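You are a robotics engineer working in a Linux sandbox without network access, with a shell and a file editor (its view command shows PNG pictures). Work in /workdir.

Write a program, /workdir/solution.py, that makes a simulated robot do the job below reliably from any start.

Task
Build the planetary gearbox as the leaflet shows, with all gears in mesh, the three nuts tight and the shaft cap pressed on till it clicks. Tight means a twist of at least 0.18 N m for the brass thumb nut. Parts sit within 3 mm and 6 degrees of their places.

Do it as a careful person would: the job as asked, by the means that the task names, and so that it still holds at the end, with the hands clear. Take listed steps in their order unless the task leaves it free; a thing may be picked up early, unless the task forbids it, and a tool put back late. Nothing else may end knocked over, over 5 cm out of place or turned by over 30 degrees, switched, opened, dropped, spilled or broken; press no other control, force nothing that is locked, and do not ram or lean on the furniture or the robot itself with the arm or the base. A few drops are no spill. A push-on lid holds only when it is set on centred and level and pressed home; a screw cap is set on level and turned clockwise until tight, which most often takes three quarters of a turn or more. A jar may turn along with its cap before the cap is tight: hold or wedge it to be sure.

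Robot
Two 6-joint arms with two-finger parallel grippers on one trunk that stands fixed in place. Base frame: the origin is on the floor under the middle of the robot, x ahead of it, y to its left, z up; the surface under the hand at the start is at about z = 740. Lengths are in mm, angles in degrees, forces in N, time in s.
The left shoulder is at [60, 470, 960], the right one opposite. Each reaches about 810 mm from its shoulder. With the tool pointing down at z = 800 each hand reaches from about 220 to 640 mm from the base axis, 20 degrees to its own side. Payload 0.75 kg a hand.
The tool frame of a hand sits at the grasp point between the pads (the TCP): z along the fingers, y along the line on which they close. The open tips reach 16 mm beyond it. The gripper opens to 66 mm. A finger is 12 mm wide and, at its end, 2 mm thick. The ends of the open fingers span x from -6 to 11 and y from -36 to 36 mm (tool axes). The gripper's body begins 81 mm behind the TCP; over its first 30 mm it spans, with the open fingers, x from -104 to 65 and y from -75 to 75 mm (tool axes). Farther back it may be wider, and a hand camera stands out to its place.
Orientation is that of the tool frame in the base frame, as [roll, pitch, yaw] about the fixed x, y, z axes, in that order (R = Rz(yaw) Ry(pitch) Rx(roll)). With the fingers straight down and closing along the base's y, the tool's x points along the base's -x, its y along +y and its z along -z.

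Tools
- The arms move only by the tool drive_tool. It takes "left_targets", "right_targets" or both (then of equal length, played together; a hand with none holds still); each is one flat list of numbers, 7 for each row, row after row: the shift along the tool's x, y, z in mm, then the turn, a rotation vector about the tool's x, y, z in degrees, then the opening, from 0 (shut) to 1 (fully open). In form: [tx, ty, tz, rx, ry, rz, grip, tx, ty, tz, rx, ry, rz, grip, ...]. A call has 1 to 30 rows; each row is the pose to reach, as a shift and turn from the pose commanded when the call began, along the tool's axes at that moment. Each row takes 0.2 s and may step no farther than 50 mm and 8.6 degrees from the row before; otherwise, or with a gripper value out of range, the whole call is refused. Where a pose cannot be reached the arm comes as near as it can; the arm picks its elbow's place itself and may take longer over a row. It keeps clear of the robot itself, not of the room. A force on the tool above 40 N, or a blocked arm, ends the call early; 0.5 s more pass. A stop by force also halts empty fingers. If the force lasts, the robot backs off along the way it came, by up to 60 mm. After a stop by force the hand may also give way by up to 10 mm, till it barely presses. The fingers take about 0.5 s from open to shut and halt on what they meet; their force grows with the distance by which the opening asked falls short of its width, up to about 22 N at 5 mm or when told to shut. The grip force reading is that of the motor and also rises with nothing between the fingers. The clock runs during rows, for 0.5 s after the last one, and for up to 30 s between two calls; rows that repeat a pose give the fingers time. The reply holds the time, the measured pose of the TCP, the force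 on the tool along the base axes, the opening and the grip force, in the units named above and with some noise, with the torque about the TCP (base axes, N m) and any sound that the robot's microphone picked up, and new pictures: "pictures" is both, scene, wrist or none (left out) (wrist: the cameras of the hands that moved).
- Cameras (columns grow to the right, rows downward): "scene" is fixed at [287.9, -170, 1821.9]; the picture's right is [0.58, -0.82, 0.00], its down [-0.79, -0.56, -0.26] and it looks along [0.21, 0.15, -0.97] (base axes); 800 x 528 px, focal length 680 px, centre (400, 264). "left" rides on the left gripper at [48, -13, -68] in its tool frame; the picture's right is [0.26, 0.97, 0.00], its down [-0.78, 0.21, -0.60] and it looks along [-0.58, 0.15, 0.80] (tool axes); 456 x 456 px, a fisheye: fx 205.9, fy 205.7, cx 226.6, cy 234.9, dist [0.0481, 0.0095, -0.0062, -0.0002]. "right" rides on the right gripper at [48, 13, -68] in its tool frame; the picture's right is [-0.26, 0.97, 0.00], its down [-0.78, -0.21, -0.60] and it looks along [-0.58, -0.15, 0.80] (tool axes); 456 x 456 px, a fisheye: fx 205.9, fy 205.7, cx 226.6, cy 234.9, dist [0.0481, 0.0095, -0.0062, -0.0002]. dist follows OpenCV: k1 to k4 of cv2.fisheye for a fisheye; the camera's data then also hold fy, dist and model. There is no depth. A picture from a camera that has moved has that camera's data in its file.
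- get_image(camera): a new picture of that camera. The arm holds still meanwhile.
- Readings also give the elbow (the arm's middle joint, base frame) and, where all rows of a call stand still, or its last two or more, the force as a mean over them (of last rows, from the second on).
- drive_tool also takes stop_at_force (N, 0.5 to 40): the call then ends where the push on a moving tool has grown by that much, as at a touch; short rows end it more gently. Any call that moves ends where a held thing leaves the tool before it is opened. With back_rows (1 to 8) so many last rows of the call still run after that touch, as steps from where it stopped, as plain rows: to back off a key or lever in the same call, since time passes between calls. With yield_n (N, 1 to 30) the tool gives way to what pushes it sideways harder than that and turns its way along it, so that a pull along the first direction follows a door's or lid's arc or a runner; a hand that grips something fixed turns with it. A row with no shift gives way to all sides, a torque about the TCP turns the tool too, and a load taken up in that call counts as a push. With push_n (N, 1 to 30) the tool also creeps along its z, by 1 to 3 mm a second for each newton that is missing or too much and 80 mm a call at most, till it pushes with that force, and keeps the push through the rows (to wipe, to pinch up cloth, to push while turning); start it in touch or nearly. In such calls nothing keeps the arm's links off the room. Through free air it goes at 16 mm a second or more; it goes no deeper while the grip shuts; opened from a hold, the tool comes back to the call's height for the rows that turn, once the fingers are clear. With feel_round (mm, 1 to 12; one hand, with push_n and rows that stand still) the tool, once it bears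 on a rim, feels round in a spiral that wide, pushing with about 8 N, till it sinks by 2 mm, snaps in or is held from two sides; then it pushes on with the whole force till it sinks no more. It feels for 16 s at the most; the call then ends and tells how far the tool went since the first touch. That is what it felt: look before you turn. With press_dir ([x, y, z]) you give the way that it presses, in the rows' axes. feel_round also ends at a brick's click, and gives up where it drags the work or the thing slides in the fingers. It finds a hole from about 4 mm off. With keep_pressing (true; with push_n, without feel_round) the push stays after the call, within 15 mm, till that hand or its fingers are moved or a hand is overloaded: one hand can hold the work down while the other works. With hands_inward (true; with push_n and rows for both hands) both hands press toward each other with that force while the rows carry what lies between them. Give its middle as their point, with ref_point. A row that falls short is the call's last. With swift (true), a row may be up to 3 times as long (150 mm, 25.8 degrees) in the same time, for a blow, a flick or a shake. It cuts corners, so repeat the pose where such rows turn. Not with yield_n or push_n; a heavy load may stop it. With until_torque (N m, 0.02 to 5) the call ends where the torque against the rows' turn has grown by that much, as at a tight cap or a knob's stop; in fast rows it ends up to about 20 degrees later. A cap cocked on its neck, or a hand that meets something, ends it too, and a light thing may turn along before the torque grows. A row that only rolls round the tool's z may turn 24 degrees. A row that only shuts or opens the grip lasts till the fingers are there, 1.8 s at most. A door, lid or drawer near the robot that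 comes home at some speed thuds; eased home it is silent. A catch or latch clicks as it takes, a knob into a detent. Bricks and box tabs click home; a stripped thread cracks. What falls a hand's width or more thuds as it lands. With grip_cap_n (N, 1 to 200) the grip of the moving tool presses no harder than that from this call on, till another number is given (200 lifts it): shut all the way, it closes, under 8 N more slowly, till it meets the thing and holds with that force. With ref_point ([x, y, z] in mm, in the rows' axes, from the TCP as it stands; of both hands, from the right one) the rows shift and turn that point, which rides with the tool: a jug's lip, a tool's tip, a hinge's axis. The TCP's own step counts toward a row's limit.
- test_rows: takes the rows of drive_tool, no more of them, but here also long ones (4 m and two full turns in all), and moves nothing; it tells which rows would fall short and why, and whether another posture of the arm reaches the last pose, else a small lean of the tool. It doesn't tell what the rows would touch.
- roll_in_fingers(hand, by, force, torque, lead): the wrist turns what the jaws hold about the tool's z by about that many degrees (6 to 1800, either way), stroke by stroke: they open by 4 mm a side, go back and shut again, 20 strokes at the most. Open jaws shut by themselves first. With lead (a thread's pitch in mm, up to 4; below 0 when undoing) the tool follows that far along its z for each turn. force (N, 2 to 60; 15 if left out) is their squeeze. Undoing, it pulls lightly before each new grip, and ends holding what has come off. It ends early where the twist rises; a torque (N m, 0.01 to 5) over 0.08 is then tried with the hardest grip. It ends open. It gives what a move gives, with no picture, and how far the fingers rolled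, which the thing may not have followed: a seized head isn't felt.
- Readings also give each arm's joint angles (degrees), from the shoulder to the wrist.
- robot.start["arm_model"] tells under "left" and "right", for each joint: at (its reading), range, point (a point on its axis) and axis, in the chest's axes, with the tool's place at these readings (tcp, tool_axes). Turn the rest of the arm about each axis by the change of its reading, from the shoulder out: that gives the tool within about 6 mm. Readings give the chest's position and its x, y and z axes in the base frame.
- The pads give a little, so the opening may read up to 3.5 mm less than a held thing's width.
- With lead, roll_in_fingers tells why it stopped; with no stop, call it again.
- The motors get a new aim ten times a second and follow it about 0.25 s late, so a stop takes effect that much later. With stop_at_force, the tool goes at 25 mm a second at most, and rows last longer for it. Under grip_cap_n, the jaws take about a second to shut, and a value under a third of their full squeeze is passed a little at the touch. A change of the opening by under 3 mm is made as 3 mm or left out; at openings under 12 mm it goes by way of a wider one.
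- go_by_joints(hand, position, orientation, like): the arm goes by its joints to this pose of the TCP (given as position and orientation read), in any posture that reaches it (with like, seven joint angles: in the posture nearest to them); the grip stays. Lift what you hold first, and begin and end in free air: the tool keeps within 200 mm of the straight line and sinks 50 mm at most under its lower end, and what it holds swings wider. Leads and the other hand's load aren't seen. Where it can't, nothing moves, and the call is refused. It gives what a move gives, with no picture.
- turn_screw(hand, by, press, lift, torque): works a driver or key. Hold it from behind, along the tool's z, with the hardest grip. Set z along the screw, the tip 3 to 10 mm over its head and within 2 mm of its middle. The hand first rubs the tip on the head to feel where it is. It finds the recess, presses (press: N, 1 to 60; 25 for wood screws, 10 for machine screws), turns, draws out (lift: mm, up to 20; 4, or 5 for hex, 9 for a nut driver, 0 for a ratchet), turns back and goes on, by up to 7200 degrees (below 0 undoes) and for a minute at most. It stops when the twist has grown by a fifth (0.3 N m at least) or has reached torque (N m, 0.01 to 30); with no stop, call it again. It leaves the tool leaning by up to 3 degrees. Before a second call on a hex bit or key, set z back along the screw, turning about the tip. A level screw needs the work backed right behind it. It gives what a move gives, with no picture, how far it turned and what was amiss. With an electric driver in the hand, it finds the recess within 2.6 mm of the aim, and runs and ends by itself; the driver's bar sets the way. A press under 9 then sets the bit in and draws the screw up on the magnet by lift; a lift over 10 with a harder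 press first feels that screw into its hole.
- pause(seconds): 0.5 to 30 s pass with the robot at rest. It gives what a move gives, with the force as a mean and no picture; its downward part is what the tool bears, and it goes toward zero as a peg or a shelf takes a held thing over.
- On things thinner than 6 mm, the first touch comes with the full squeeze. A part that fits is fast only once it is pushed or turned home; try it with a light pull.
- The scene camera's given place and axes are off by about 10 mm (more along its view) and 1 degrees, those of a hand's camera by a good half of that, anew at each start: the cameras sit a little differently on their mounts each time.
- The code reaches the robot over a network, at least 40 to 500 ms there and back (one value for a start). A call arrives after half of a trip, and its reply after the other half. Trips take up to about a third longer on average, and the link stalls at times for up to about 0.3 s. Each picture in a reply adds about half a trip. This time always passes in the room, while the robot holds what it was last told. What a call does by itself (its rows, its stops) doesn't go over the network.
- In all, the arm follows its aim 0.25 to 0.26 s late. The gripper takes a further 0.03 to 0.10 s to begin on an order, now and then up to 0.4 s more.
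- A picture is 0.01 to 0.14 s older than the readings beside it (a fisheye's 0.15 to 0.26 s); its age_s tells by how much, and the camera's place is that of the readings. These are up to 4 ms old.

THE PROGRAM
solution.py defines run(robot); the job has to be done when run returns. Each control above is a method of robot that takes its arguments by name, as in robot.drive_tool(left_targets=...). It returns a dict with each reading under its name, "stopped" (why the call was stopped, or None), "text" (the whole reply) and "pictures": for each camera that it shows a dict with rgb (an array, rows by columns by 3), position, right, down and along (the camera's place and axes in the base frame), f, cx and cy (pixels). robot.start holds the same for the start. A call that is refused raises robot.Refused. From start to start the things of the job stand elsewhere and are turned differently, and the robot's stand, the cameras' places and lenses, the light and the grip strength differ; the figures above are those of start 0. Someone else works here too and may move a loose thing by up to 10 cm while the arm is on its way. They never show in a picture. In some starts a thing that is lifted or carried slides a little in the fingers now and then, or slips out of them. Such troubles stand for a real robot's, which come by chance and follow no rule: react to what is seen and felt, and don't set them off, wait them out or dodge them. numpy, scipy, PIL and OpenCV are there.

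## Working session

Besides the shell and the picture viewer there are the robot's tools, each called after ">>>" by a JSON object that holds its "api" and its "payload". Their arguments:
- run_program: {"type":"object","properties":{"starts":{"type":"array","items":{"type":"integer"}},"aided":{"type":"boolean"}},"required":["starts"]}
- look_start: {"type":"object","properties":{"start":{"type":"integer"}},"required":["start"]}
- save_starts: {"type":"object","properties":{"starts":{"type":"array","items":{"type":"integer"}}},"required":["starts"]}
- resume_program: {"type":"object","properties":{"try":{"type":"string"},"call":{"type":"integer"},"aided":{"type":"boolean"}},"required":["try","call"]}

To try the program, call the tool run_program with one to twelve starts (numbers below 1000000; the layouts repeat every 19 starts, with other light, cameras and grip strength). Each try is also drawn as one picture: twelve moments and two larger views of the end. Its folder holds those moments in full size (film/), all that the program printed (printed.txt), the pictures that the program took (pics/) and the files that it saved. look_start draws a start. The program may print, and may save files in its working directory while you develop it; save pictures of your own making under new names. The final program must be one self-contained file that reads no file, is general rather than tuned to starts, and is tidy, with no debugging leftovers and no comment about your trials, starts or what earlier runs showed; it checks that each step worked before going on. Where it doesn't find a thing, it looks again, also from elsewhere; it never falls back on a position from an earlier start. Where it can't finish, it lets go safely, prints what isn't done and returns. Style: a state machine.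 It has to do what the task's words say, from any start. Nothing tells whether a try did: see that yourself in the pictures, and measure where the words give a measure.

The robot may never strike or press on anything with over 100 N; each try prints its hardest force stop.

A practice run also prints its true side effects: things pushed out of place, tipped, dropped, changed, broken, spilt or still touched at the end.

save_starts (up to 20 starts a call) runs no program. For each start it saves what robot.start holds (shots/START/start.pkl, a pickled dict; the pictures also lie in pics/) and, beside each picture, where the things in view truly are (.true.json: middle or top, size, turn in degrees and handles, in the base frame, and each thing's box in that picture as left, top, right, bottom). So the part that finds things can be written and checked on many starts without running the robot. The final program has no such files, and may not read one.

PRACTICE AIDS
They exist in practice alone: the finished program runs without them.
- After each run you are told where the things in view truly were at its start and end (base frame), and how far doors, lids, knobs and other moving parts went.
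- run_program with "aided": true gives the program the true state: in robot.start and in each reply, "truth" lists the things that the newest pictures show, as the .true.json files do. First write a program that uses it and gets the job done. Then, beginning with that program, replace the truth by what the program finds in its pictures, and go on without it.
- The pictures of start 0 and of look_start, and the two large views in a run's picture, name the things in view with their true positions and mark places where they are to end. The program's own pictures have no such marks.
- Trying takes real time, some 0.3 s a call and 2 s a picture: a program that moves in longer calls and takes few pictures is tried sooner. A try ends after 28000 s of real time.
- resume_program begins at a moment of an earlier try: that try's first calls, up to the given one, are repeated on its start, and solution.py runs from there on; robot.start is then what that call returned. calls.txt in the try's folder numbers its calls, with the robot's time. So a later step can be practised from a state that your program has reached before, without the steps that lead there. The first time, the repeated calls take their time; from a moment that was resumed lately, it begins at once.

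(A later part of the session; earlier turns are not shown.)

```bash
cd /workdir && cat src/z_run.py
```

```text
# --------------------------------------------------------------------------------------
# The state machine. Each state does one step, checks it and returns the next state.
# --------------------------------------------------------------------------------------
SETBACKS_PER_SEAT = 14


class Job:
    def __init__(self, robot):
        self.robot, self.work = robot, Work()
        self.hands = [Hand(robot, "left"), Hand(robot, "right")]
        self.hands[0].partner, self.hands[1].partner = self.hands[::-1]
        self.step, self.setbacks, self.tries = 0, 0, collections.Counter()
        self.part = self.carry = self.hand = None
        self.calibrated, self.doubts = False, []

    @property
    def seat(self):
        return SEATS[self.step]

    @property
    def first_turn(self):
        return FIRST_TURN * (self.seat.kind is NUT)

    @property
    def load(self):
        return apply(self.carry.held, self.part.kind.outline) if self.holding() else NO_LOAD

    def run(self, state):
        while state:
            note('==', state.__name__, self.step, self.hand and self.hand.side, 't', self.hands[0].reply['t'])  # dev
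            dev_hook(self, state)  # dev
            try:
                state = state()
            except (Trouble, self.robot.Refused) as trouble:
                state = self.setback(trouble, self.recover)

    def setback(self, reason, state):
        """Count something that went wrong; go on with this state unless it has been too much."""
        print(f"{self.seat.kind.name}: {reason}")
        note('!!', reason)  # dev
        self.setbacks += 1
        return state if self.setbacks <= SETBACKS_PER_SEAT else self.give_up if self.setbacks <= SETBACKS_PER_SEAT + 3 else self.report

    # ----- helpers

    def count(self, what):
        """How often this has happened at the present seat, this time included."""
        self.tries[what] += 1
        return self.tries[what]

    def nearest_hand(self, place):
        return min(self.hands, key=lambda hand: length(place - hand.shoulder[:3, 3]))

    def use(self, hand):
        """Make this the working hand, with the other one out of its way."""
        self.hand = hand
        self.park(hand.partner)

    def park(self, hand):
        if length(hand.tool[:3, 3] - hand.park_pose()[:3, 3]) > 40:
            hand.travel(hand.park_pose(), self.work.drums())

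    def plan(self, part, relay=True):
        work = self.work
        for drums in (np.vstack([work.drums(part), work.pegs, work.edges]), work.drums(part)):
            carry = plan_carry(self.hands, part, work.goals(self.seat), drums, self.first_turn, work.rests(part, self.hands) if relay else ())
            if carry and carry.cost < NO_WAY_COST:
                break
        return carry

    def views(self, place, side):
        """Three close pictures of a place with open fingers, the last from straight above."""
        hand = self.hand
        hand.opening = FULL_GAP
        tool = hand.view_pose(place, place[2] + 36, -20.0 * side * hand.sign)
        ahead = ahead_of(tool)
        return [hand.peek(hand.within_reach(shifted(tool, shift)), self.work.drums())
                for shift in (22 * UP - 55 * ahead, 10 * UP - 20 * ahead + 40 * side * np.cross(UP, ahead), ORIGIN)]

    def see_loose(self, shot):
        """Refit the part that the open fingers are above."""
        part = self.part
        fit = fit_shape([shot], part.kind.shape, part.frame, (0.01, 0.01, 2, 2, 2, 0.3), others=self.work.solids(part))
        shot.marks.append((part.kind.shape, fit.frame))  # dev
        note('  near', twist_between(part.frame, fit.frame)[2:], fit.share, fit.count, 'tool', apply(inverse(part.frame), apply(shot.tool, CORNER)) - apply(self.carry.hold.tool, CORNER))  # dev
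        if fit.share < 0.35:
            raise Trouble("it is not between the fingers")
        part.frame = fit.frame

    def see_held(self, shot):
        """Refit where the part sits in the fingers; return whether it was seen there."""
        kind, frame, tool = self.part.kind, shot.tool @ self.carry.held, shot.tool
        tilt = min(4.0, (kind.radius / 14) ** 2)
        spread = (0.01, 0.01, 4, 2, 2, 0.1) if kind is DOWEL else (tilt, tilt, 4, 2, 2, 1)
        expected = pose(frame[:3, 3], (tool @ self.carry.taken)[:3, :3]) if not kind.period else None
        fit = fit_shape([shot], kind.shape, frame, spread, expected=expected)
        if fit.share < 0.7:
            corner = tool @ pose(CORNER)
            starts = [start for pivot in ((0, -9, 9) if kind.radius > 15 else (0,)) for slide in (0, -4, 4)
                      for start in tooth_phases(kind, corner @ pose(axes=about_y(pivot)) @ inverse(corner) @ shifted(frame, slide * ahead_of(tool)))]
            other = max((fit_shape([shot], kind.shape, start, spread, (6, 4, 2.5, 1.5, 1.5)) for start in starts), key=lambda fit: fit.count)
            fit = other if other.count > 1.15 * fit.count else fit
        if fit.share > 0.4:
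            self.carry.held = inverse(tool) @ fit.frame
        self.part.frame = tool @ self.carry.held
        shot.marks.append((kind.shape, fit.frame))  # dev
        note('  in hand', twist_between(np.eye(4), self.carry.hold.tool @ self.carry.held), fit.share, fit.count)  # dev
        return fit.share > 0.4

    def holding(self):
        return self.carry is not None and self.carry.hand.opening == 0 and -6 < self.carry.hand.gap - self.carry.hold.width < 3.5

    def let_go(self):
        hand = self.hand
        hand.relax()
        self.part.frame = hand.tool @ self.carry.held
        hand.grip(self.carry.hold.width + LEAVING_ROOM)
        self.carry, self.part.failed_grips = None, []
        hand.move(raised(hand.tool, 10), hand.lifted(hand.tool, 25), pace=10)

    # ----- states

    def calibrate(self):
        for hand in self.hands:
            hand.move(hand.park_pose(), pace=45)
        for hand in self.hands:
            calibrate(hand, self.setbacks)
            hand.move(raised(hand.tool, 60), hand.park_pose(), pace=45)
        left, right = (hand.from_robot((500, 0, 750)) for hand in self.hands)
        if length((left - right)[:2]) > 45:
            raise Trouble("the two cameras place the base differently")
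        self.calibrated = True
        return self.survey

    def survey(self):
        """Look over the whole worktop and list the loose parts."""
        shots, work = [], self.work
        if self.count("survey") % 2 == 0:
            work.decoys = NO_DRUMS
        for hand in self.hands:
            self.use(hand)
            hand.opening = FULL_GAP
            for x, y in SURVEY_SPOTS:
                place = work.base[:3, 3] + about_z(yaw_of(hand.shoulder)) @ (x, hand.sign * y, 0) + 12 * self.setbacks * toward(110.0 * self.setbacks)
                shots.append(hand.peek(hand.view_pose(place, 125), work.drums()))
        work.take_stock(shots)
        return self.choose

    def choose(self):
        """Pick the loose part that is handiest for the next seat."""
        parts = self.work.loose(self.seat.kind)
        if not parts:
            return self.setback("none is in sight", self.survey)
        carries = [self.plan(part, relay=False) for part in parts]
        self.part = parts[np.argmin([(carry.cost if carry else NO_WAY_COST) + length(part.place) / 100 for part, carry in zip(parts, carries)])]
        return self.locate

    def locate(self):
        """Measure the part from close by, with the hand that is to take it."""
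        part, work = self.part, self.work
        carry = self.plan(part)
        hand = carry.hand if carry else self.nearest_hand(part.place)
        self.use(hand)
        shots = self.views(part.place, np.sign(hand.joints_for(part.frame @ carry.hold.tool)[5]) if carry else hand.side_of_wrist)
        found = sight(part.kind, shots, part.middle, 130, work.taken(part))
        if not found:
            return self.setback("it is not where it was", self.search)
        score, rough = max(found, key=lambda pair: pair[0] - length((pair[1][:3, 3] - part.middle)[:2]) / 250)
        note('  sighted', score, rough[:3, 3])  # dev
        if length((rough[:3, 3] - part.middle)[:2]) > 22:
            if score < 0.3:
                return self.setback("it is not where it was", self.search)
            part.frame = rough
            return self.setback("it has been moved", self.locate)
        fit = measure(part.kind, shots, shifted(rough, max(0, part.place[2] - rough[2, 3] - 8) * UP), work.solids(part))
        for shot in shots:  # dev
            shot.marks.append((part.kind.shape, fit.frame))  # dev
        note('  measured', fit.frame[:3, 3], 'lean', lean_of(fit.frame), 'yaw', yaw_of(fit.frame), fit.share, fit.count)  # dev
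        if fit.share < 0.45:
            if fit.share < 0.38 or self.count("unclear") % 2 == 0:
                work.decoys = np.vstack([work.decoys, (*rough[:3, 3], 10.0)])
            return self.setback("its edges do not show clearly", self.search)
        part.frame = fit.frame
        self.carry = self.plan(part)
        if self.carry is None:
            return self.setback("neither hand can take it", self.search)
        return self.locate if self.carry.hand is not hand and self.count("other hand") % 2 else self.take

    def search(self):
        """Look round the place where the part was last known, from higher up."""
        part, work = self.part, self.work
        self.use(self.nearest_hand(part.place))
        hand = self.hand
        hand.opening, self.carry = FULL_GAP, None
        shots = [hand.peek(hand.view_pose(part.place + 70 * toward(hand.bearing_to(part.place) + angle + 25 * self.setbacks), 140), work.drums(part))
                 for angle in (180, 70, -70)]
        found = sight(part.kind, shots, part.place, 220, work.taken(part))
        note('  search', *['%.2f@%d,%d' % (score, *frame[:2, 3]) for score, frame in found[:3]])  # dev
        searches, spares = self.count("search"), work.spares[part.kind]
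        if spares and spares[0][0] > max([score for score, _ in found], default=0) and not self.tries["lifted"]:
            found = [spares.pop(0)]
        if found and found[0][0] > 0.22 and searches % 3:
            part.frame = found[0][1]
            return self.locate
        return self.check if self.tries["at seat"] and searches % 2 else self.survey

    def take(self):
        part, carry, work = self.part, self.carry, self.work
        self.use(carry.hand)
        hand, kind = self.hand, part.kind
        note('  carry', hand.side, carry.cost, 'relay' * carry.relay, carry.goal[:3, 3].round(), 'lean', carry.hold.lean, 'width', carry.hold.width,  # dev
             hand.joints_for(part.frame @ carry.hold.tool).round(), hand.joints_for(carry.goal @ carry.hold.tool).round())  # dev
        hand.opening = min(FULL_GAP, carry.hold.width + TAKING_ROOM)
        part.failed_grips.append((part.frame @ carry.hold.tool)[:3, 1])
        top = part.drums[:, 2].max() - apply(part.frame @ carry.hold.tool, CORNER)[2]
        self.see_loose(hand.travel(raised(part.frame @ carry.hold.tool, np.clip(top, 9, 40) + 16), work.drums(), look=True))
        for attempt in range(2):
            if attempt:
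                hand.move(raised(hand.tool, 10), raised(hand.tool, 25), pace=12)
            self.see_loose(hand.move(raised(part.frame @ carry.hold.tool, 11), pace=12, look=True))
            above = hand.settle(CORNER, apply(part.frame @ carry.hold.tool, CORNER))
            note('  beside', above)  # dev
            if abs(above) < 1.8:
                break
        if above > 3:
            raise Trouble("the fingers do not get down beside it")
        hand.grip(0)
        carry.held = carry.taken = inverse(hand.tool) @ part.frame
        carry.held[1, 3] -= apply(carry.held, carry.hold.point)[1]
        note('  gripped', above, hand.gap)  # dev
        if not self.holding():
            raise Trouble("the fingers have not got it")
        self.tries["at seat"], carry.source = 0, part.frame
        self.count("lifted")
        hand.move(raised(hand.tool, 8), hand.lifted(hand.tool, 25), pace=8)
        self.see_held(hand.move(hand.lifted(hand.tool, 15), look=True))
        if not self.holding():
            raise Trouble("it has slipped out of the fingers")
        return self.lay_down if carry.relay else self.hover

    def lay_down(self):
        """Stand the part on a bare patch, to take it again with another hold or the other hand."""
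        hand, carry, part = self.hand, self.carry, self.part
        self.see_held(hand.travel(raised(carry.goal @ inverse(carry.held), 30), self.work.drums(part), self.load, look=True))
        tool = carry.goal @ inverse(carry.held)
        hand.move(raised(tool, 12), pace=12)
        foot = apply(carry.held, -part.kind.depth / 2 * UP)
        above = hand.settle(foot, apply(tool, foot), BOARD - TABLE + 5)
        note('  laid', above)  # dev
        self.let_go()
        return self.locate if self.count("laid down") < 3 else self.setback("it had to be laid down once more", self.locate)

    def put_aside(self):
        """Find a place for a part that sits badly in the fingers."""
        hand, carry, drums = self.hand, self.carry, self.work.drums(self.part)
        ways = [way_to_leave(hand, inverse(carry.held), carry.hold.width, frames, drums, hand.side_of_wrist)
                for frames in self.work.rests(self.part, self.hands)]
        carry.goal = min([way for way in ways if way[1] is not None], key=lambda way: way[0], default=(0, carry.source))[1]
        carry.relay = True
        return self.lay_down

    def hover(self):
        """Bring the part over its seat, and measure both."""
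        hand, carry, part, seat, work = self.hand, self.carry, self.part, self.seat, self.work
        goal = way_to_leave(hand, inverse(carry.held), carry.hold.width, work.goals(seat), work.drums(part), hand.side_of_wrist, self.first_turn)[1]
        if goal is None:
            return self.setback("it cannot be seated as it is held", self.put_aside)
        carry.goal = goal
        tool = self.over_seat(seat.rim + 22)
        shot = hand.peek(shifted(tool, -min(28, part.kind.radius + 12) * ahead_of(tool)), work.drums(part), self.load)
        self.see_held(shot)
        if not work.anchor(shot):
            return self.setback("the base is not where it was", self.find_base)
        work.follow([shot])
        if not np.isfinite(hand.strain(self.over_seat(seat.rim))):
            return self.setback("it has shifted in the fingers", self.hover)
        high = max(seat.rim + 18, (hand.tool @ carry.held)[2, 3] - work.seat_frames(seat)[1][2, 3])
        hand.move(*(self.over_seat(rise) for rise in (high, (high + seat.rim + 18) / 2, seat.rim + 18)), pace=12)
        shot = hand.move(self.over_seat(seat.rim + 7), pace=10, look=True)
        self.see_held(shot)
        work.anchor(shot, reaches=(6, 4, 2.5, 1.5, 1.5))
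        return self.insert

    def over_seat(self, rise):
        """The tool's pose that holds the part so high over its seat, turned about as planned."""
        mouth = self.work.seat_frames(self.seat)[0]
        angle = yaw_of(self.carry.goal) - yaw_of(mouth)
        return raised(spun(mouth, angle - wrap(angle, self.seat.period or 0.5)), rise) @ inverse(self.carry.held)

    def find_base(self):
        """Look at the base from high up, in case it has been shifted or turned."""
        hand, work = self.hand, self.work
        self.use(hand)
        place = work.base[:3, 3] + 60 * toward(hand.bearing_to(ORIGIN) + 180 + 50 * self.setbacks)
        shot = hand.peek(hand.view_pose(place, 170), work.drums(self.part), self.load)
        if self.holding():
            self.see_held(shot)
        if not work.find_again(shot):
            return self.setback("the base is not in sight", self.find_base)
        if self.holding():
            return self.hover
        return self.choose if self.part is None else self.tighten if self.part.seat and self.part.kind is NUT else self.check

    def insert(self):
        hand, carry, part, seat, work = self.hand, self.carry, self.part, self.seat, self.work
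        mouth, bottom = (apply(frame, -part.kind.depth * UP) for frame in work.seat_frames(seat))
        pecks = self.count("peck")
        aside = 0.7 * (pecks > 2) * toward(110.0 * pecks)
        foot = apply(carry.held, -part.kind.depth * UP)
        off = apply(hand.tool, foot) - mouth
        if length(off[:2]) > 7 or off[2] < seat.rim:
            return self.setback("it is not above its seat", self.hover)
        rise = feel_in(hand, foot, mouth + aside, bottom, seat)
        if not self.holding():
            raise Trouble("it has slipped out of the fingers")
        if rise > seat.entered:
            hand.relax()
            hand.move(raised(hand.tool, 8), pace=8)
            if part.kind is CRANK:
                work.turn_sun(1)
            return self.hover if pecks % 4 else self.setback("it does not go in", self.put_aside)
        if self.first_turn:
            axis = pose(apply(hand.tool, foot))
            hand.sweep([spun(axis, -angle) @ inverse(axis) @ hand.tool for angle in np.linspace(0, self.first_turn, 7)], 0.0)
        self.count("at seat")
        self.let_go()
        return self.check

    def check(self):
        """See that the part which was let go sits where it should."""
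        part, seat, work, kind = self.part, self.seat, self.work, self.part.kind
        yaw = yaw_of(part.frame)
        shots = self.views(work.seat_frames(seat)[1][:3, 3], self.hand.side_of_wrist)
        if not work.align(shots, part):
            return self.setback("the base is not where it was", self.find_base)
        mouth, rest = work.seat_frames(seat)
        starts = [start for rise in np.arange(0, seat.rim + 3, 5.0) for start in tooth_phases(kind, pose(mouth[:3, 3] + rise * UP, about_z(yaw)))]
        fit = best_fit(shots, kind, starts, work.solids(part), min(3.0, (kind.radius / 14) ** 2), (5, 3, 2, 1.5, 1.5))
        off = apply(inverse(rest), fit.frame[:3, 3])
        for shot in shots:  # dev
            shot.marks.append((kind.shape, fit.frame, work.solids(part)))  # dev
        note('  result', off, 'lean', lean_of(fit.frame), 'yaw', yaw_of(fit.frame), fit.share, fit.count)  # dev
        if fit.share < 0.4:
            return self.setback("it is not in its seat", self.search)
        part.frame = fit.frame
        low, high = (-7.5, 5.0) if kind is NUT else (-2.6, 2.6)
        if length(off[:2]) > 3.3 or not low < off[2] < high or lean_of(fit.frame) > (9 if kind.radius < 15 else 5):
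            self.carry = self.plan(part)
            return self.setback("it does not sit right", self.take if self.carry else self.locate)
        part.seat, part.frame = seat, pose(fit.frame[:3, 3], work.base[:3, :3] @ about_z(yaw_of(fit.frame) - yaw_of(work.base)))
        work.follow(shots)
        if kind is COVER:
            work.turn_sun(hex_turn(shots[-1], raised(work.seated(SUN)[0].frame, 30.5)))
        return self.tighten if kind is NUT else self.press_cap if kind is CAP else self.advance

    def advance(self):
        onward = self.find_base if self.seat.kind is NUT else self.choose
        self.step, self.setbacks, self.tries, self.part = self.step + 1, 0, collections.Counter(), None
        for hand in self.hands:
            hand.heard = ""
        return onward if self.step < len(SEATS) else self.finish

    def tighten(self):
        """One hand presses on the rim of the base while the other runs the nut down and tightens it."""
        part, work = self.part, self.work
        cost, hand, swing, hold = self.plan_tightening()
        note('  strokes', hand.side, cost, swing[0], swing[1] - swing[2], hand.joints_for(nut_tool(part.place, swing[1], swing[0])).round(),  # dev
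             'holder', apply(hold, CORNER).round(), hand.partner.joints_for(hold).round())  # dev
        self.use(hand)
        hand.opening = STROKE_GAP + 2
        strokes = Strokes(hand, part.place.copy(), *swing)
        self.see_nut(hand.peek(raised(strokes.start, 25), work.drums()), strokes)
        touch(hand.partner, hold, work.drums())
        hand.partner.press(CORNER, 12.0)
        self.see_nut(hand.move(raised(strokes.start, 12), pace=12, look=True), strokes)
        hand.settle(CORNER, apply(strokes.start, CORNER))
        if not strokes.rehearse():
            raise Trouble("the hand does not swing evenly about it")
        rise = self.run_down(strokes)
        for _ in range(12):
            strokes.turn(28)
        tight = self.is_tight(strokes)
        hand.grip(STROKE_GAP)
        for each in self.hands:
            each.relax()
            each.move(raised(each.tool, 10), each.lifted(each.tool, 30), pace=12)
        note('  tightened', rise, tight)  # dev
        if rise < 1.5 and tight:
            return self.advance
        if self.count("not tight") < 3:
            return self.find_base
        fault = f"was not felt to reach {NUT_TORQUE} N m" if rise < 1.5 else "has not run down"
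        self.doubts.append(f"nut {len(work.seated(NUT))} {fault}")
        return self.advance

    def plan_tightening(self):
        """(cost, the hand that turns the nut, its swing, the pose in which the other hand holds the base down)"""
        part, work, plans = self.part, self.work, []
        rim = [apply(work.base, 76 * toward(angle)) for angle in np.arange(0.0, 360.0, 10.0) if abs(wrap(angle, 120)) < 35]
        for hand in self.hands:
            cost, *swing = plan_strokes(hand, np.r_[part.place[:2], NUT_SEATED], work.drums(part))
            if np.isfinite(cost):
                swept = np.vstack([gripper_hull(tool, STROKE_GAP) for tool in Strokes(hand, part.place, *swing).tools()])
                hold_cost, hold = plan_touch(hand.partner, rim, work.drums()[1:], swept)
                plans.append((cost + hold_cost / 2, hand, swing, hold))
        best = min(plans, key=lambda plan: plan[0], default=(np.inf,))
        if not np.isfinite(best[0]):
            raise Trouble("the hands cannot both get at the base")
        return best

    def see_nut(self, shot, strokes):
        """Refit the nut on its stud; return how high above its seat it is."""
        shifts = ORIGIN, *4 * toward(np.arange(0.0, 360.0, 60.0)), *8 * toward(np.arange(0.0, 360.0, 30.0))
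        fit = max((fit_shape([shot], NUT.shape, pose(strokes.seen + shift), (0.01, 0.01, 0.01, 3, 3, 1.5), (7, 4, 2.5, 1.5))
                   for shift in shifts), key=lambda fit: fit.count)
        shot.marks.append((NUT.shape, fit.frame))  # dev
        note('  nut', fit.frame[:3, 3], fit.share, fit.count)  # dev
        if fit.share < 0.4:
            raise Trouble("it is not seen on its stud")
        self.part.frame, strokes.seen = fit.frame, fit.frame[:3, 3].copy()
        return strokes.seen[2] - NUT_SEATED

    def run_down(self, strokes):
        """Turn the nut till the twist rises or it must have reached the cover; return how high above its seat it is."""
        span, twists = strokes.first - strokes.last, []
        rise = strokes.seen[2] - NUT_SEATED
        for count in range(int((max(rise, 0) + 2.5) / THREAD_PITCH * 360 / span)):
            twist, shot = strokes.turn(look=count % 4 == 3)
            twists.append(twist)
            if shot:
                rise = self.see_nut(shot, strokes)
                if rise < 1.5 and len(twists) > 10 and min(twists[-3:]) > np.median(twists[:-3]) + 0.05:
                    break
        return rise

    def is_tight(self, strokes):
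        """Whether a slow turn is stopped by the twist that the task asks for."""
        for _ in range(3):
            try:
                strokes.turn(28, until_torque=NUT_TORQUE)
            except Trouble as stop:
                note('  stop', stop)  # dev
                if "torque" not in str(stop):
                    raise
                return True
        return False

    def press_cap(self):
        """Press on the cap with shut fingers, harder and harder, till it clicks."""
        part, work = self.part, self.work
        if not self.clicked():
            plans = [(*plan_touch(hand, [part.place], work.drums(part)), hand) for hand in self.hands]
            _, tool, hand = min(plans, key=lambda plan: plan[0] + 2 * (plan[2] is not self.hand))
            self.use(hand)
            touch(hand, tool, work.drums())
            for force in range(6, 27, 4):
                hand.press(CORNER, force)
                note('  pressed', force, hand.lift, hand.heard)  # dev
                if self.clicked():
                    break
            hand.relax()
            hand.move(hand.lifted(hand.tool, 25), pace=12)
        if self.clicked():
            return self.advance
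        part.seat = None
        return self.setback("it has not clicked", self.check)

    def clicked(self):
        return any(sound in hand.heard for hand in self.hands for sound in ("snap", "click"))

    def recover(self):
        """After a stop: lift both hands clear, and go on from what they hold."""
        holding, below = self.holding(), self.hand and self.hand.tool[:2, 3]
        for hand in self.hands:
            if hand.tool[2, 3] < 120 or not self.calibrated:
                if hand is self.hand and not holding:
                    hand.grip(max(hand.opening, hand.gap + LEAVING_ROOM))
                hand.move(raised(hand.tool, 8), hand.lifted(hand.tool, 35), pace=12)
        if not self.calibrated:
            return self.calibrate
        if holding:
            self.see_held(self.hand.grip(0, look=True))
            return self.put_aside if self.carry.relay else self.hover
        if self.part is None:
            return self.survey
        if self.part.seat:
            return self.find_base
        dropped, self.carry = self.carry and self.carry.source is not None, None
        if dropped:
            self.part.frame = pose(np.r_[below, BOARD + self.part.kind.depth])
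        return self.check if self.tries["at seat"] else self.search if dropped else self.locate

    def give_up(self):
        """Lay down what is held, and take the hands away."""
        if self.holding():
            self.put_aside()()
        return self.finish

    def finish(self):
        for hand in self.hands:
            self.park(hand)
        return self.report

    def report(self):
        for seat in SEATS[self.step:]:
            print(f"Not done: the {seat.kind.name} at {np.round(seat.place[:2]).tolist()} on the base")
        for doubt in self.doubts:
            print("Unsure:", doubt)
        if self.step == len(SEATS):
            print("The gearbox is built.")


def run(robot):
    job = Job(robot)
    job.run(job.calibrate)
```

```bash
cd /workdir && cat src/a_geom.py src/c_parts.py
```

```text
import collections
import functools

import cv2
import numpy as np
from scipy import ndimage
from scipy.spatial import ConvexHull
from scipy.spatial.distance import cdist
from scipy.spatial.transform import Rotation

# --------------------------------------------------------------------------------------
# Poses (4 x 4 matrices, mm and degrees) and the kinematics of an arm
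# --------------------------------------------------------------------------------------
UP = np.array([0.0, 0.0, 1.0])
UPPER_ARM = np.array([59.55, 0.0, 300.0])
FOREARM = 300.0
WRIST_TO_TCP = 199.75
JOINT_LOW = np.array([-170.0, -100.0, 16.0, -170.0, 7.0, -172.0])
JOINT_HIGH = np.array([170.0, 72.0, 170.0, 170.0, 122.0, 172.0])


def turn(vector):
    """The rotation matrix of a rotation vector."""
    return cv2.Rodrigues(np.radians(np.asarray(vector, float)))[0]


def turn_of(matrix):
    """The rotation vector of a rotation matrix."""
    return Rotation.from_matrix(matrix[:3, :3]).as_rotvec(degrees=True)


def about_z(angle):
    c, s = np.cos(np.radians(angle)), np.sin(np.radians(angle))
    return np.array([[c, -s, 0.0], [s, c, 0.0], [0.0, 0.0, 1.0]])


def about_y(angle):
    c, s = np.cos(np.radians(angle)), np.sin(np.radians(angle))
    return np.array([[c, 0.0, s], [0.0, 1.0, 0.0], [-s, 0.0, c]])


def pose(place=(0, 0, 0), axes=None):
    result = np.eye(4)
    result[:3, 3] = place
    if axes is not None:
        result[:3, :3] = axes
    return result


def inverse(frame):
    return pose(-frame[:3, :3].T @ frame[:3, 3], frame[:3, :3].T)


def apply(frame, points):
    return np.asarray(points, float) @ frame[:3, :3].T + frame[:3, 3]


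def nudged(frame, twist):
    """The frame turned about its origin by twist[:3] and shifted by twist[3:]."""
    return pose(frame[:3, 3] + twist[3:], turn(twist[:3]) @ frame[:3, :3])


def twist_between(first, second):
    return np.r_[turn_of(second[:3, :3] @ first[:3, :3].T), second[:3, 3] - first[:3, 3]]


def shifted(frame, shift):
    return pose(frame[:3, 3] + shift, frame[:3, :3])


def raised(frame, height):
    return shifted(frame, height * UP)


def spun(frame, angle):
    """The frame turned about its own z."""
    return frame @ pose(axes=about_z(angle))


def wrap(angle, period=360.0):
    return (angle + period / 2) % period - period / 2


def length(vector):
    return float(np.linalg.norm(vector))


def unit(vector):
    return vector / (np.linalg.norm(vector, axis=-1, keepdims=True) + 1e-12)


def heading(vector):
    return float(np.degrees(np.arctan2(vector[1], vector[0])))


def toward(angle):
    """Level unit vectors with these headings."""
    angle = np.radians(angle)
    return np.stack([np.cos(angle), np.sin(angle), np.zeros_like(angle)], -1)


def levelled(frame):
    """The frame stood upright."""
    return pose(frame[:3, 3], turn(unit(np.cross(frame[:3, 2], UP)) * lean_of(frame)) @ frame[:3, :3])


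def yaw_of(frame):
    return heading(levelled(frame)[:, 0])


def lean_of(frame):
    return float(np.degrees(np.arccos(np.clip(frame[2, 2], -1, 1))))


def tool_axes(azimuth, lean, camera_up=True):
    """Fingers leaning from straight down toward the azimuth, closing along a level line."""
    return about_z(azimuth) @ about_y(180 - lean) @ about_z(180 * camera_up)


def forward(joints):
    """The tool's pose, seen from the shoulder."""
    upper = about_z(joints[0]) @ about_y(joints[1])
    fore = upper @ about_y(joints[2])
    tool = fore @ about_z(joints[3]) @ about_y(joints[4]) @ about_z(joints[5])
    return pose(upper @ UPPER_ARM + FOREARM * fore[:, 2] + WRIST_TO_TCP * tool[:, 2], tool)


def backward(tool):
    """The joints for tool poses seen from the shoulder; a straight elbow where it is too far."""
    x, y, z = np.moveaxis(tool[..., :3, 3] - WRIST_TO_TCP * tool[..., :3, 2], -1, 0)
    upper, crook = length(UPPER_ARM), np.arctan2(UPPER_ARM[0], UPPER_ARM[2])
    bend = np.arccos(np.clip((x * x + y * y + z * z - upper ** 2 - FOREARM ** 2) / (2 * upper * FOREARM), -1, 1))
    waist = np.arctan2(y, x)
    shoulder = np.arctan2(np.hypot(x, y), z) - np.arctan2(FOREARM * np.sin(bend), upper + FOREARM * np.cos(bend)) - crook
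    pitch = (shoulder + bend + crook)[..., None]
    out = np.cos(waist)[..., None] * tool[..., 0, :3] + np.sin(waist)[..., None] * tool[..., 1, :3]
    aside = np.cos(waist)[..., None] * tool[..., 1, :3] - np.sin(waist)[..., None] * tool[..., 0, :3]
    across = np.cos(pitch) * out - np.sin(pitch) * tool[..., 2, :3]
    along = np.sin(pitch) * out + np.cos(pitch) * tool[..., 2, :3]
    return np.degrees(np.stack([waist, shoulder, bend + crook, np.arctan2(aside[..., 2], across[..., 2]),
                                np.arccos(np.clip(along[..., 2], -1, 1)), np.arctan2(along[..., 1], -along[..., 0])], -1))


def joint_room(joints):
    """How far the joints stay inside their ranges (below 0: outside)."""
    return np.minimum(joints - JOINT_LOW, JOINT_HIGH - joints).min(-1)


def jacobian(joints, point=(0, 0, 0)):
    """Turn (degrees) and shift of a point of the tool per degree of each joint, seen from the shoulder."""
    upper = about_z(joints[0]) @ about_y(joints[1])
    fore = upper @ about_y(joints[2])
    tool = forward(joints)
    elbow = upper @ UPPER_ARM
    wrist = elbow + FOREARM * fore[:, 2]
    axes = np.array([UP, upper[:, 1], upper[:, 1], fore[:, 2], fore @ about_z(joints[3])[:, 1], tool[:3, 2]])
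    arms = apply(tool, point) - np.array([0 * UP, 0 * UP, elbow, wrist, wrist, wrist])
    return np.vstack([axes.T, np.radians(np.cross(axes, arms)).T])


# --------------------------------------------------------------------------------------
# The kit. The base's frame lies in the middle of the top of its disc, x toward a socket.
# --------------------------------------------------------------------------------------
ORIGIN = np.zeros(3)
DISC_LEVEL = 756.5
BOARD, TABLE = -8.5, -16.5
DISC_RADIUS = 87.1
SOCKET_TOP, POST_TOP, STUD_TOP, LEDGE_TOP, POCKET_TOP = 12.9, 33.2, 53.1, 11.0, 9.3
SOCKETS = 36.0 * toward(np.array([0.0, 120.0, 240.0]))
POSTS = 75.1 * toward(np.array([60.0, 180.0, 300.0]))


def base_shape(outline=True, sockets=(0, 1, 2), pocket=True, ledges=True, posts=True):
    shape = Shape().bulge(ORIGIN, DISC_RADIUS).bulge(SOCKETS + 15 * UP, 8).bulge(POCKET_TOP * UP, 15)
    shape.bulge(POSTS + POST_TOP * UP, 8).bulge(POSTS + STUD_TOP * UP, 3).bulge(0.83 * POSTS + 15 * UP, 10)
    if outline:
        shape.rim(np.zeros(3), DISC_RADIUS, -1, drop=-BOARD)
    for index, socket in enumerate(SOCKETS + SOCKET_TOP * UP):
        shape.solid(socket, 7.5, SOCKET_TOP)
        if index in sockets:
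            shape.rim(socket, 4.1, -1).rim(socket, 7.8, 1, spacing=2.5)
    if pocket:
        shape.rim(POCKET_TOP * UP, 14.6, 1, spacing=3).rim(POCKET_TOP * UP, 11.8, -1, spacing=3)
    for post in POSTS:
        shape.solid(post + POST_TOP * UP, 7.8, POST_TOP).solid(post + STUD_TOP * UP, 3.0, STUD_TOP)
        if posts:
            shape.wall(post + POST_TOP * UP, 7.8, POST_TOP - LEDGE_TOP, -1)
            shape.rim(post + POST_TOP * UP, 7.8, 0, spacing=2).rim(post + STUD_TOP * UP, 2.3, 1, "white")
        if ledges:
            out, aside = unit(post), np.cross(UP, unit(post))
            front = 55.5 * out + LEDGE_TOP * UP
            shape.line(front - 6 * aside, front + 6 * aside, -out, 1)
    return shape


def find_disc(shot, level):
    """The middle of the dark disc as a picture of a roughly known camera shows it, or None."""
    grid = level_grid(shot.on_level(shot.lens.centre, level), 400, 4.0)
    pixels = shot.pixels(grid)
    valid = np.float32((sample(shot.free, pixels) > 3) & (np.linalg.norm(grid - shot.eye, axis=-1) < 600))
    shade = np.log(sample(cv2.GaussianBlur(shot.plane("light"), (0, 0), 1.0), pixels) + 15) * valid
    offsets = level_grid(np.zeros(3), 128, 4.0)
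    apart = np.linalg.norm(offsets, axis=-1)
    sector = (np.arctan2(offsets[..., 1], offsets[..., 0]) % (2 * np.pi) * 8 / (2 * np.pi)).astype(int)

    def mean(area):
        kernel = np.float32(area) / area.sum()
        seen = cv2.filter2D(valid, -1, kernel, borderType=cv2.BORDER_CONSTANT)
        total = cv2.filter2D(shade, -1, kernel, borderType=cv2.BORDER_CONSTANT)
        return np.where(seen > 0.4, total / np.maximum(seen, 0.1), np.nan)
    best = 0.25, None, None
    for scale in (0.88, 1.0, 1.14):
        radius = scale * DISC_RADIUS
        steps = np.array([mean((sector == k) & (apart > radius + 3) & (apart < radius + 22))
                          - mean((sector == k) & (apart < radius - 3) & (apart > radius - 30)) for k in range(8)])
        score = np.sort(np.where(np.isnan(steps), 0.1, steps), axis=0)[:5].mean(0)
        if score.max() > best[0]:
            best = score.max(), grid[np.unravel_index(score.argmax(), score.shape)], scale
    return None if best[1] is None else shot.eye + (best[1] - shot.eye) / best[2]


def find_base(shot, level):
    """The base's pose in a picture of a roughly known camera, or None."""
    middle = find_disc(shot, level)
    if middle is None:
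        return None
    outline, details, angles, fits = base_shape(True, (), False, False, False), base_shape(False), np.arange(-60, 60, 3.0), []
    for tilt in (ORIGIN, *4.5 * toward(np.arange(0.0, 360.0, 60.0))):
        disc = fit_shape([shot], outline, pose(middle, turn(tilt)), (0.3, 0.3, 0.01, 30, 30, 30), (10, 8, 5, 3, 2)).frame
        best = angles[np.argmax([edge_strength(shot, details, spun(disc, angle)) for angle in angles])]
        fits.append(fit_shape([shot], BASE_SHAPE, spun(disc, best), (4, 4, 4, 30, 30, 30), (4, 3, 2.5, 2, 1.5, 1.5)))
        if fits[-1].share > 0.72:
            break
    fit = max(fits, key=lambda fit: fit.count)
    return fit if fit.share > 0.45 and fit.count > 100 else None


def add_teeth(shape, count, flank, hue, inward=False):
    """The flanks (radius, half thickness) of the teeth on a top face; one tooth points along x."""
    flank = np.array(flank, float)
    for angle in np.arange(count) * 360.0 / count:
        out, aside = toward(angle), toward(angle + 90)
        for side in (-1, 1):
            corners = flank[:, :1] * out + side * flank[:, 1:] * aside
            shape.add((corners[1:] + corners[:-1]) / 2, unit(np.diff(corners, axis=0)), side * aside, 1, hue)
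        if not inward:
            gap = toward(angle + 180 / count)
            shape.add(np.array([GEAR_ROOT * gap]), np.cross(UP, gap), gap, 1, hue)
    return shape


GEAR_ROOT = 15.6
GEAR_FLANK = ((16.4, 1.65), (17.6, 1.5), (18.6, 1.15), (19.6, 0.65))
RING_FLANK = ((52.6, 0.7), (54.0, 1.25), (55.4, 1.9))
CRANK_ARM = 40.0


def dowel_shape():
    return Shape().rim(ORIGIN, 3.1, 1, "steel", spacing=0.6).solid(ORIGIN, 4.0, 30).bulge(ORIGIN, 4.0)


def bearing_shape():
    seal = -0.9 * UP
    shape = Shape().rim(seal, 9.5, 1, "blue").rim(seal, 6.0, -1, "blue")
    return shape.rim(seal, 9.5, -1).rim(seal, 6.0, 1).solid(seal, 11.0, 6).bulge(ORIGIN, 11.0)


def planet_shape():
    shape = add_teeth(Shape(), 18, GEAR_FLANK, "teal").rim(ORIGIN, 4.2, -1, "teal")
    return shape.solid(ORIGIN, 17.0, 14).bulge(ORIGIN, 20.0)


def sun_shape():
    shape = add_teeth(Shape(), 18, GEAR_FLANK, "yellow").solid(ORIGIN, 17.0, 14).solid(31 * UP, 7.0, 31)
    shape.rim(39 * UP, 3.1, 1, "steel", spacing=0.8).solid(39 * UP, 4.0, 8)
    return shape.bulge(ORIGIN, 20.0).bulge(31 * UP, 7.0).bulge(39 * UP, 4.0)


def ring_shape():
    shape = add_teeth(Shape(), 54, RING_FLANK, "red", True).rim(ORIGIN, 64.0, 1, "red", drop=14)
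    for middle in 58.2 * toward(np.arange(0.0, 360.0, 7.5)):
        shape.solid(middle, 5.6, 14).bulge(middle, 6.0)
    return shape


def cover_shape():
    shape = Shape().rim(ORIGIN, 7.6, -1, "white")
    for angle in (0.0, 120.0, 240.0):
        out, aside = toward(angle), toward(angle + 90)
        shape.rim(ORIGIN, 17.0, 1, "white", arc=(angle + 34, angle + 86))
        shape.rim(75 * out, 11.0, 1, "white", arc=(angle - 125, angle + 125)).rim(75 * out, 4.3, -1, "white")
        for along, radius in ((0, 17.0), (22, 8.0), (31, 8.0), (40, 8.0), (49, 8.0), (58, 8.0), (75, 11.0)):
            shape.solid(along * out, radius, 10).bulge(along * out, radius)
        for side in (-1, 1):
            shape.line(18 * out + side * 8 * aside, 63 * out + side * 8 * aside, side * aside, 1, "white", spacing=2.5)
    return shape


def nut_shape():
    shape = Shape().rim(ORIGIN, 13.0, 0, "yellow", drop=8.7).rim(ORIGIN, 3.35, -1, spacing=0.8)
    return shape.solid(ORIGIN, 13.0, 9).bulge(ORIGIN, 13.0)


def crank_shape():
    shape = Shape().rim(ORIGIN, 13.0, 1, "green", drop=8, arc=(35, 325)).bulge(ORIGIN, 13.0)
    for angle in np.arange(0.0, 360.0, 60.0):
        out, aside = toward(angle), toward(angle + 90)
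        shape.line(6.1 * out - 2.4 * aside, 6.1 * out + 2.4 * aside, out, -1, "green", spacing=1.1)
    for side in (-1, 1):
        shape.line((15, 7 * side, 0), (31, 7 * side, 0), (0, side, 0), 1, "green", drop=8)
    handle = np.array([CRANK_ARM, 0.0, 26.0])
    shape.rim(handle, 6.9, -1, drop=25).wall(handle, 6.9, 20, -1).solid(handle, 6.9, 26)
    return shape.bulge(handle, 7.0).bulge([(18, 0, 0), (28, 0, 0)], 7.0)


def cap_shape():
    shape = Shape().rim(ORIGIN, 9.2, 1, "red", drop=14, spacing=1.0).wall(ORIGIN, 9.2, 14, 1, "red")
    return shape.rim(-15 * UP, 4.2, -1, spacing=0.8).solid(ORIGIN, 9.2, 15).bulge(ORIGIN, 9.5)


CORNER = np.array([-2.0, 0.0, 16.0])
LEANS = (22, 28, 33, 37, 41, 44, 47, 50)
ALL_ROUND = np.arange(0.0, 360.0, 5.0)


class Hold:
    """The tool's pose in the frame of a part, with the corner of the fingers a little beyond a point of it.

    wobble is what it costs to seat the part in a hold that lets it pivot.
    """

    def __init__(self, point, azimuth, lean, width, cost=0.0, beyond=1.0, wobble=0.0):
        self.point, self.azimuth, self.lean, self.width = np.array(point, float), azimuth, lean, width
        self.cost, self.wobble = cost, wobble
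        axes = tool_axes(azimuth, lean)
        self.tool = pose(self.point + beyond * toward(azimuth) - axes @ CORNER, axes)


def holds(point, width, azimuths=ALL_ROUND, leans=LEANS, cost=lambda azimuth: 0.0, **options):
    return [Hold(point, azimuth, lean, width, cost(azimuth), **options) for azimuth in azimuths for lean in leans]


class Kind:
    """A sort of part: how far it reaches below its frame, and after what turn it looks the same (0: any)."""

    def __init__(self, name, shape, depth, period, ways):
        self.name, self.shape, self.depth, self.period, self.holds = name, shape, depth, period, ways
        self.tools = np.array([hold.tool for hold in ways])
        bulk = np.array(shape.bulk)
        self.radius = float((np.hypot(bulk[:, 0], bulk[:, 1]) + bulk[:, 3]).max())
        self.outline = np.vstack([(x, y, level) + radius * toward(ALL_ROUND[::9])
                                  for x, y, top, radius in bulk for level in (top, -depth)])


BASE_SHAPE = base_shape()
DOWEL = Kind("dowel", dowel_shape(), 30, 0, holds(-14 * UP, 8))
BEARING = Kind("bearing", bearing_shape(), 7, 0, holds(-2.7 * UP, 22))
SUN = Kind("sun gear", sun_shape(), 22, 20, holds(5 * UP, 14))
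PLANET = Kind("planet gear", planet_shape(), 14, 20, holds(-9 * UP, 39.5, cost=lambda azimuth: abs(wrap(azimuth, 20)) / 8))
RING = Kind("ring gear", ring_shape(), 14, 360 / 54, [hold for angle in np.arange(0.5, 54) * 360 / 54
                                                      for hold in holds(58.2 * toward(angle) - 7 * UP, 12, (angle - 90, angle + 90))])
COVER = Kind("cover", cover_shape(), 10, 120, [hold for angle in (0.0, 120.0, 240.0)
                                               for hold in holds(32 * toward(angle) - 6 * UP, 16, (angle, angle + 180))])
NUT = Kind("nut", nut_shape(), 14, 0, holds(-6.5 * UP, 26))
CRANK = Kind("crank", crank_shape(), 8.5, 360, holds(-5.5 * UP, 26, ALL_ROUND[abs(wrap(ALL_ROUND, 180)) < 42])
             + holds((CRANK_ARM, 0, 12), 14, cost=lambda azimuth: 1.5, wobble=28.0))
CAP = Kind("cap", cap_shape(), 15, 0, holds(-6 * UP, 19) + holds(-11 * UP, 19, leans=(75, 90, 105), beyond=4.0))


class Seat:
    """A place for a part: the height of its frame there, and the rises above that at which it
    meets the rim, has gone in far enough to find its own way, and is let go."""

    def __init__(self, kind, place, top, rim, entered, free, roll=2.5):
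        self.kind, self.place, self.top, self.rim, self.entered, self.free, self.roll = kind, place, top, rim, entered, free, roll
        self.period = 60 if kind is CRANK else kind.period


SEATS = ([Seat(DOWEL, socket, 31.8, 12.0, 7.0, 2.0) for socket in SOCKETS]
         + [Seat(BEARING, ORIGIN, 12.0, 4.3, 3.2, 1.8)] + [Seat(BEARING, socket, 20.8, 18.3, 9.0, 3.0) for socket in SOCKETS]
         + [Seat(SUN, ORIGIN, 27.2, 6.0, 3.3, 1.5)] + [Seat(PLANET, socket, 27.0, 14.0, 11.0, 2.5) for socket in SOCKETS]
         + [Seat(RING, ORIGIN, 26.0, 15.0, 6.0, 2.5, 0.6), Seat(COVER, ORIGIN, 43.2, 20.0, 4.5, 1.5, 0.6)]
         + [Seat(NUT, post, 63.3, 3.9, 2.0, 0.2) for post in POSTS]
         + [Seat(CRANK, ORIGIN, 55.0, 19.5, 5.0, 1.5), Seat(CAP, ORIGIN, 73.0, 8.0, 3.5, 0.3)])


class Part:
    def __init__(self, kind, frame):
        self.kind, self.frame, self.seat = kind, frame, None
        self.failed_grips = []

    @property
    def place(self):
        return self.frame[:3, 3]

    @property
    def middle(self):
        return apply(self.frame, -self.kind.depth / 2 * UP)

    @property
    def drums(self):
        if lean_of(self.frame) < 55:
            return placed_bulk(self.kind.shape, self.frame)
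        along = apply(self.frame, np.linspace(-0.25, -0.75, 4)[:, None] * self.kind.depth * UP)
        return np.c_[along + self.kind.radius * UP, np.full(4, self.kind.radius)]


def placed_bulk(shape, frame):
    """The drums (x, y, top, radius) that a placed shape fills."""
    bulk = np.array(shape.bulk)
    middles = apply(frame, bulk[:, :3])
    return np.c_[middles[:, :2], middles[:, 2] + bulk[:, 3] * np.sin(np.radians(lean_of(frame))), bulk[:, 3]]


def placed_solids(shape, frame):
    """The drums (x, y, low, high, radius) with which a placed shape hides what lies behind it."""
    return [(*apply(frame, (x, y, high))[:2], frame[2, 3] + low, frame[2, 3] + high, radius)
            for x, y, low, high, radius in shape.solids]
```

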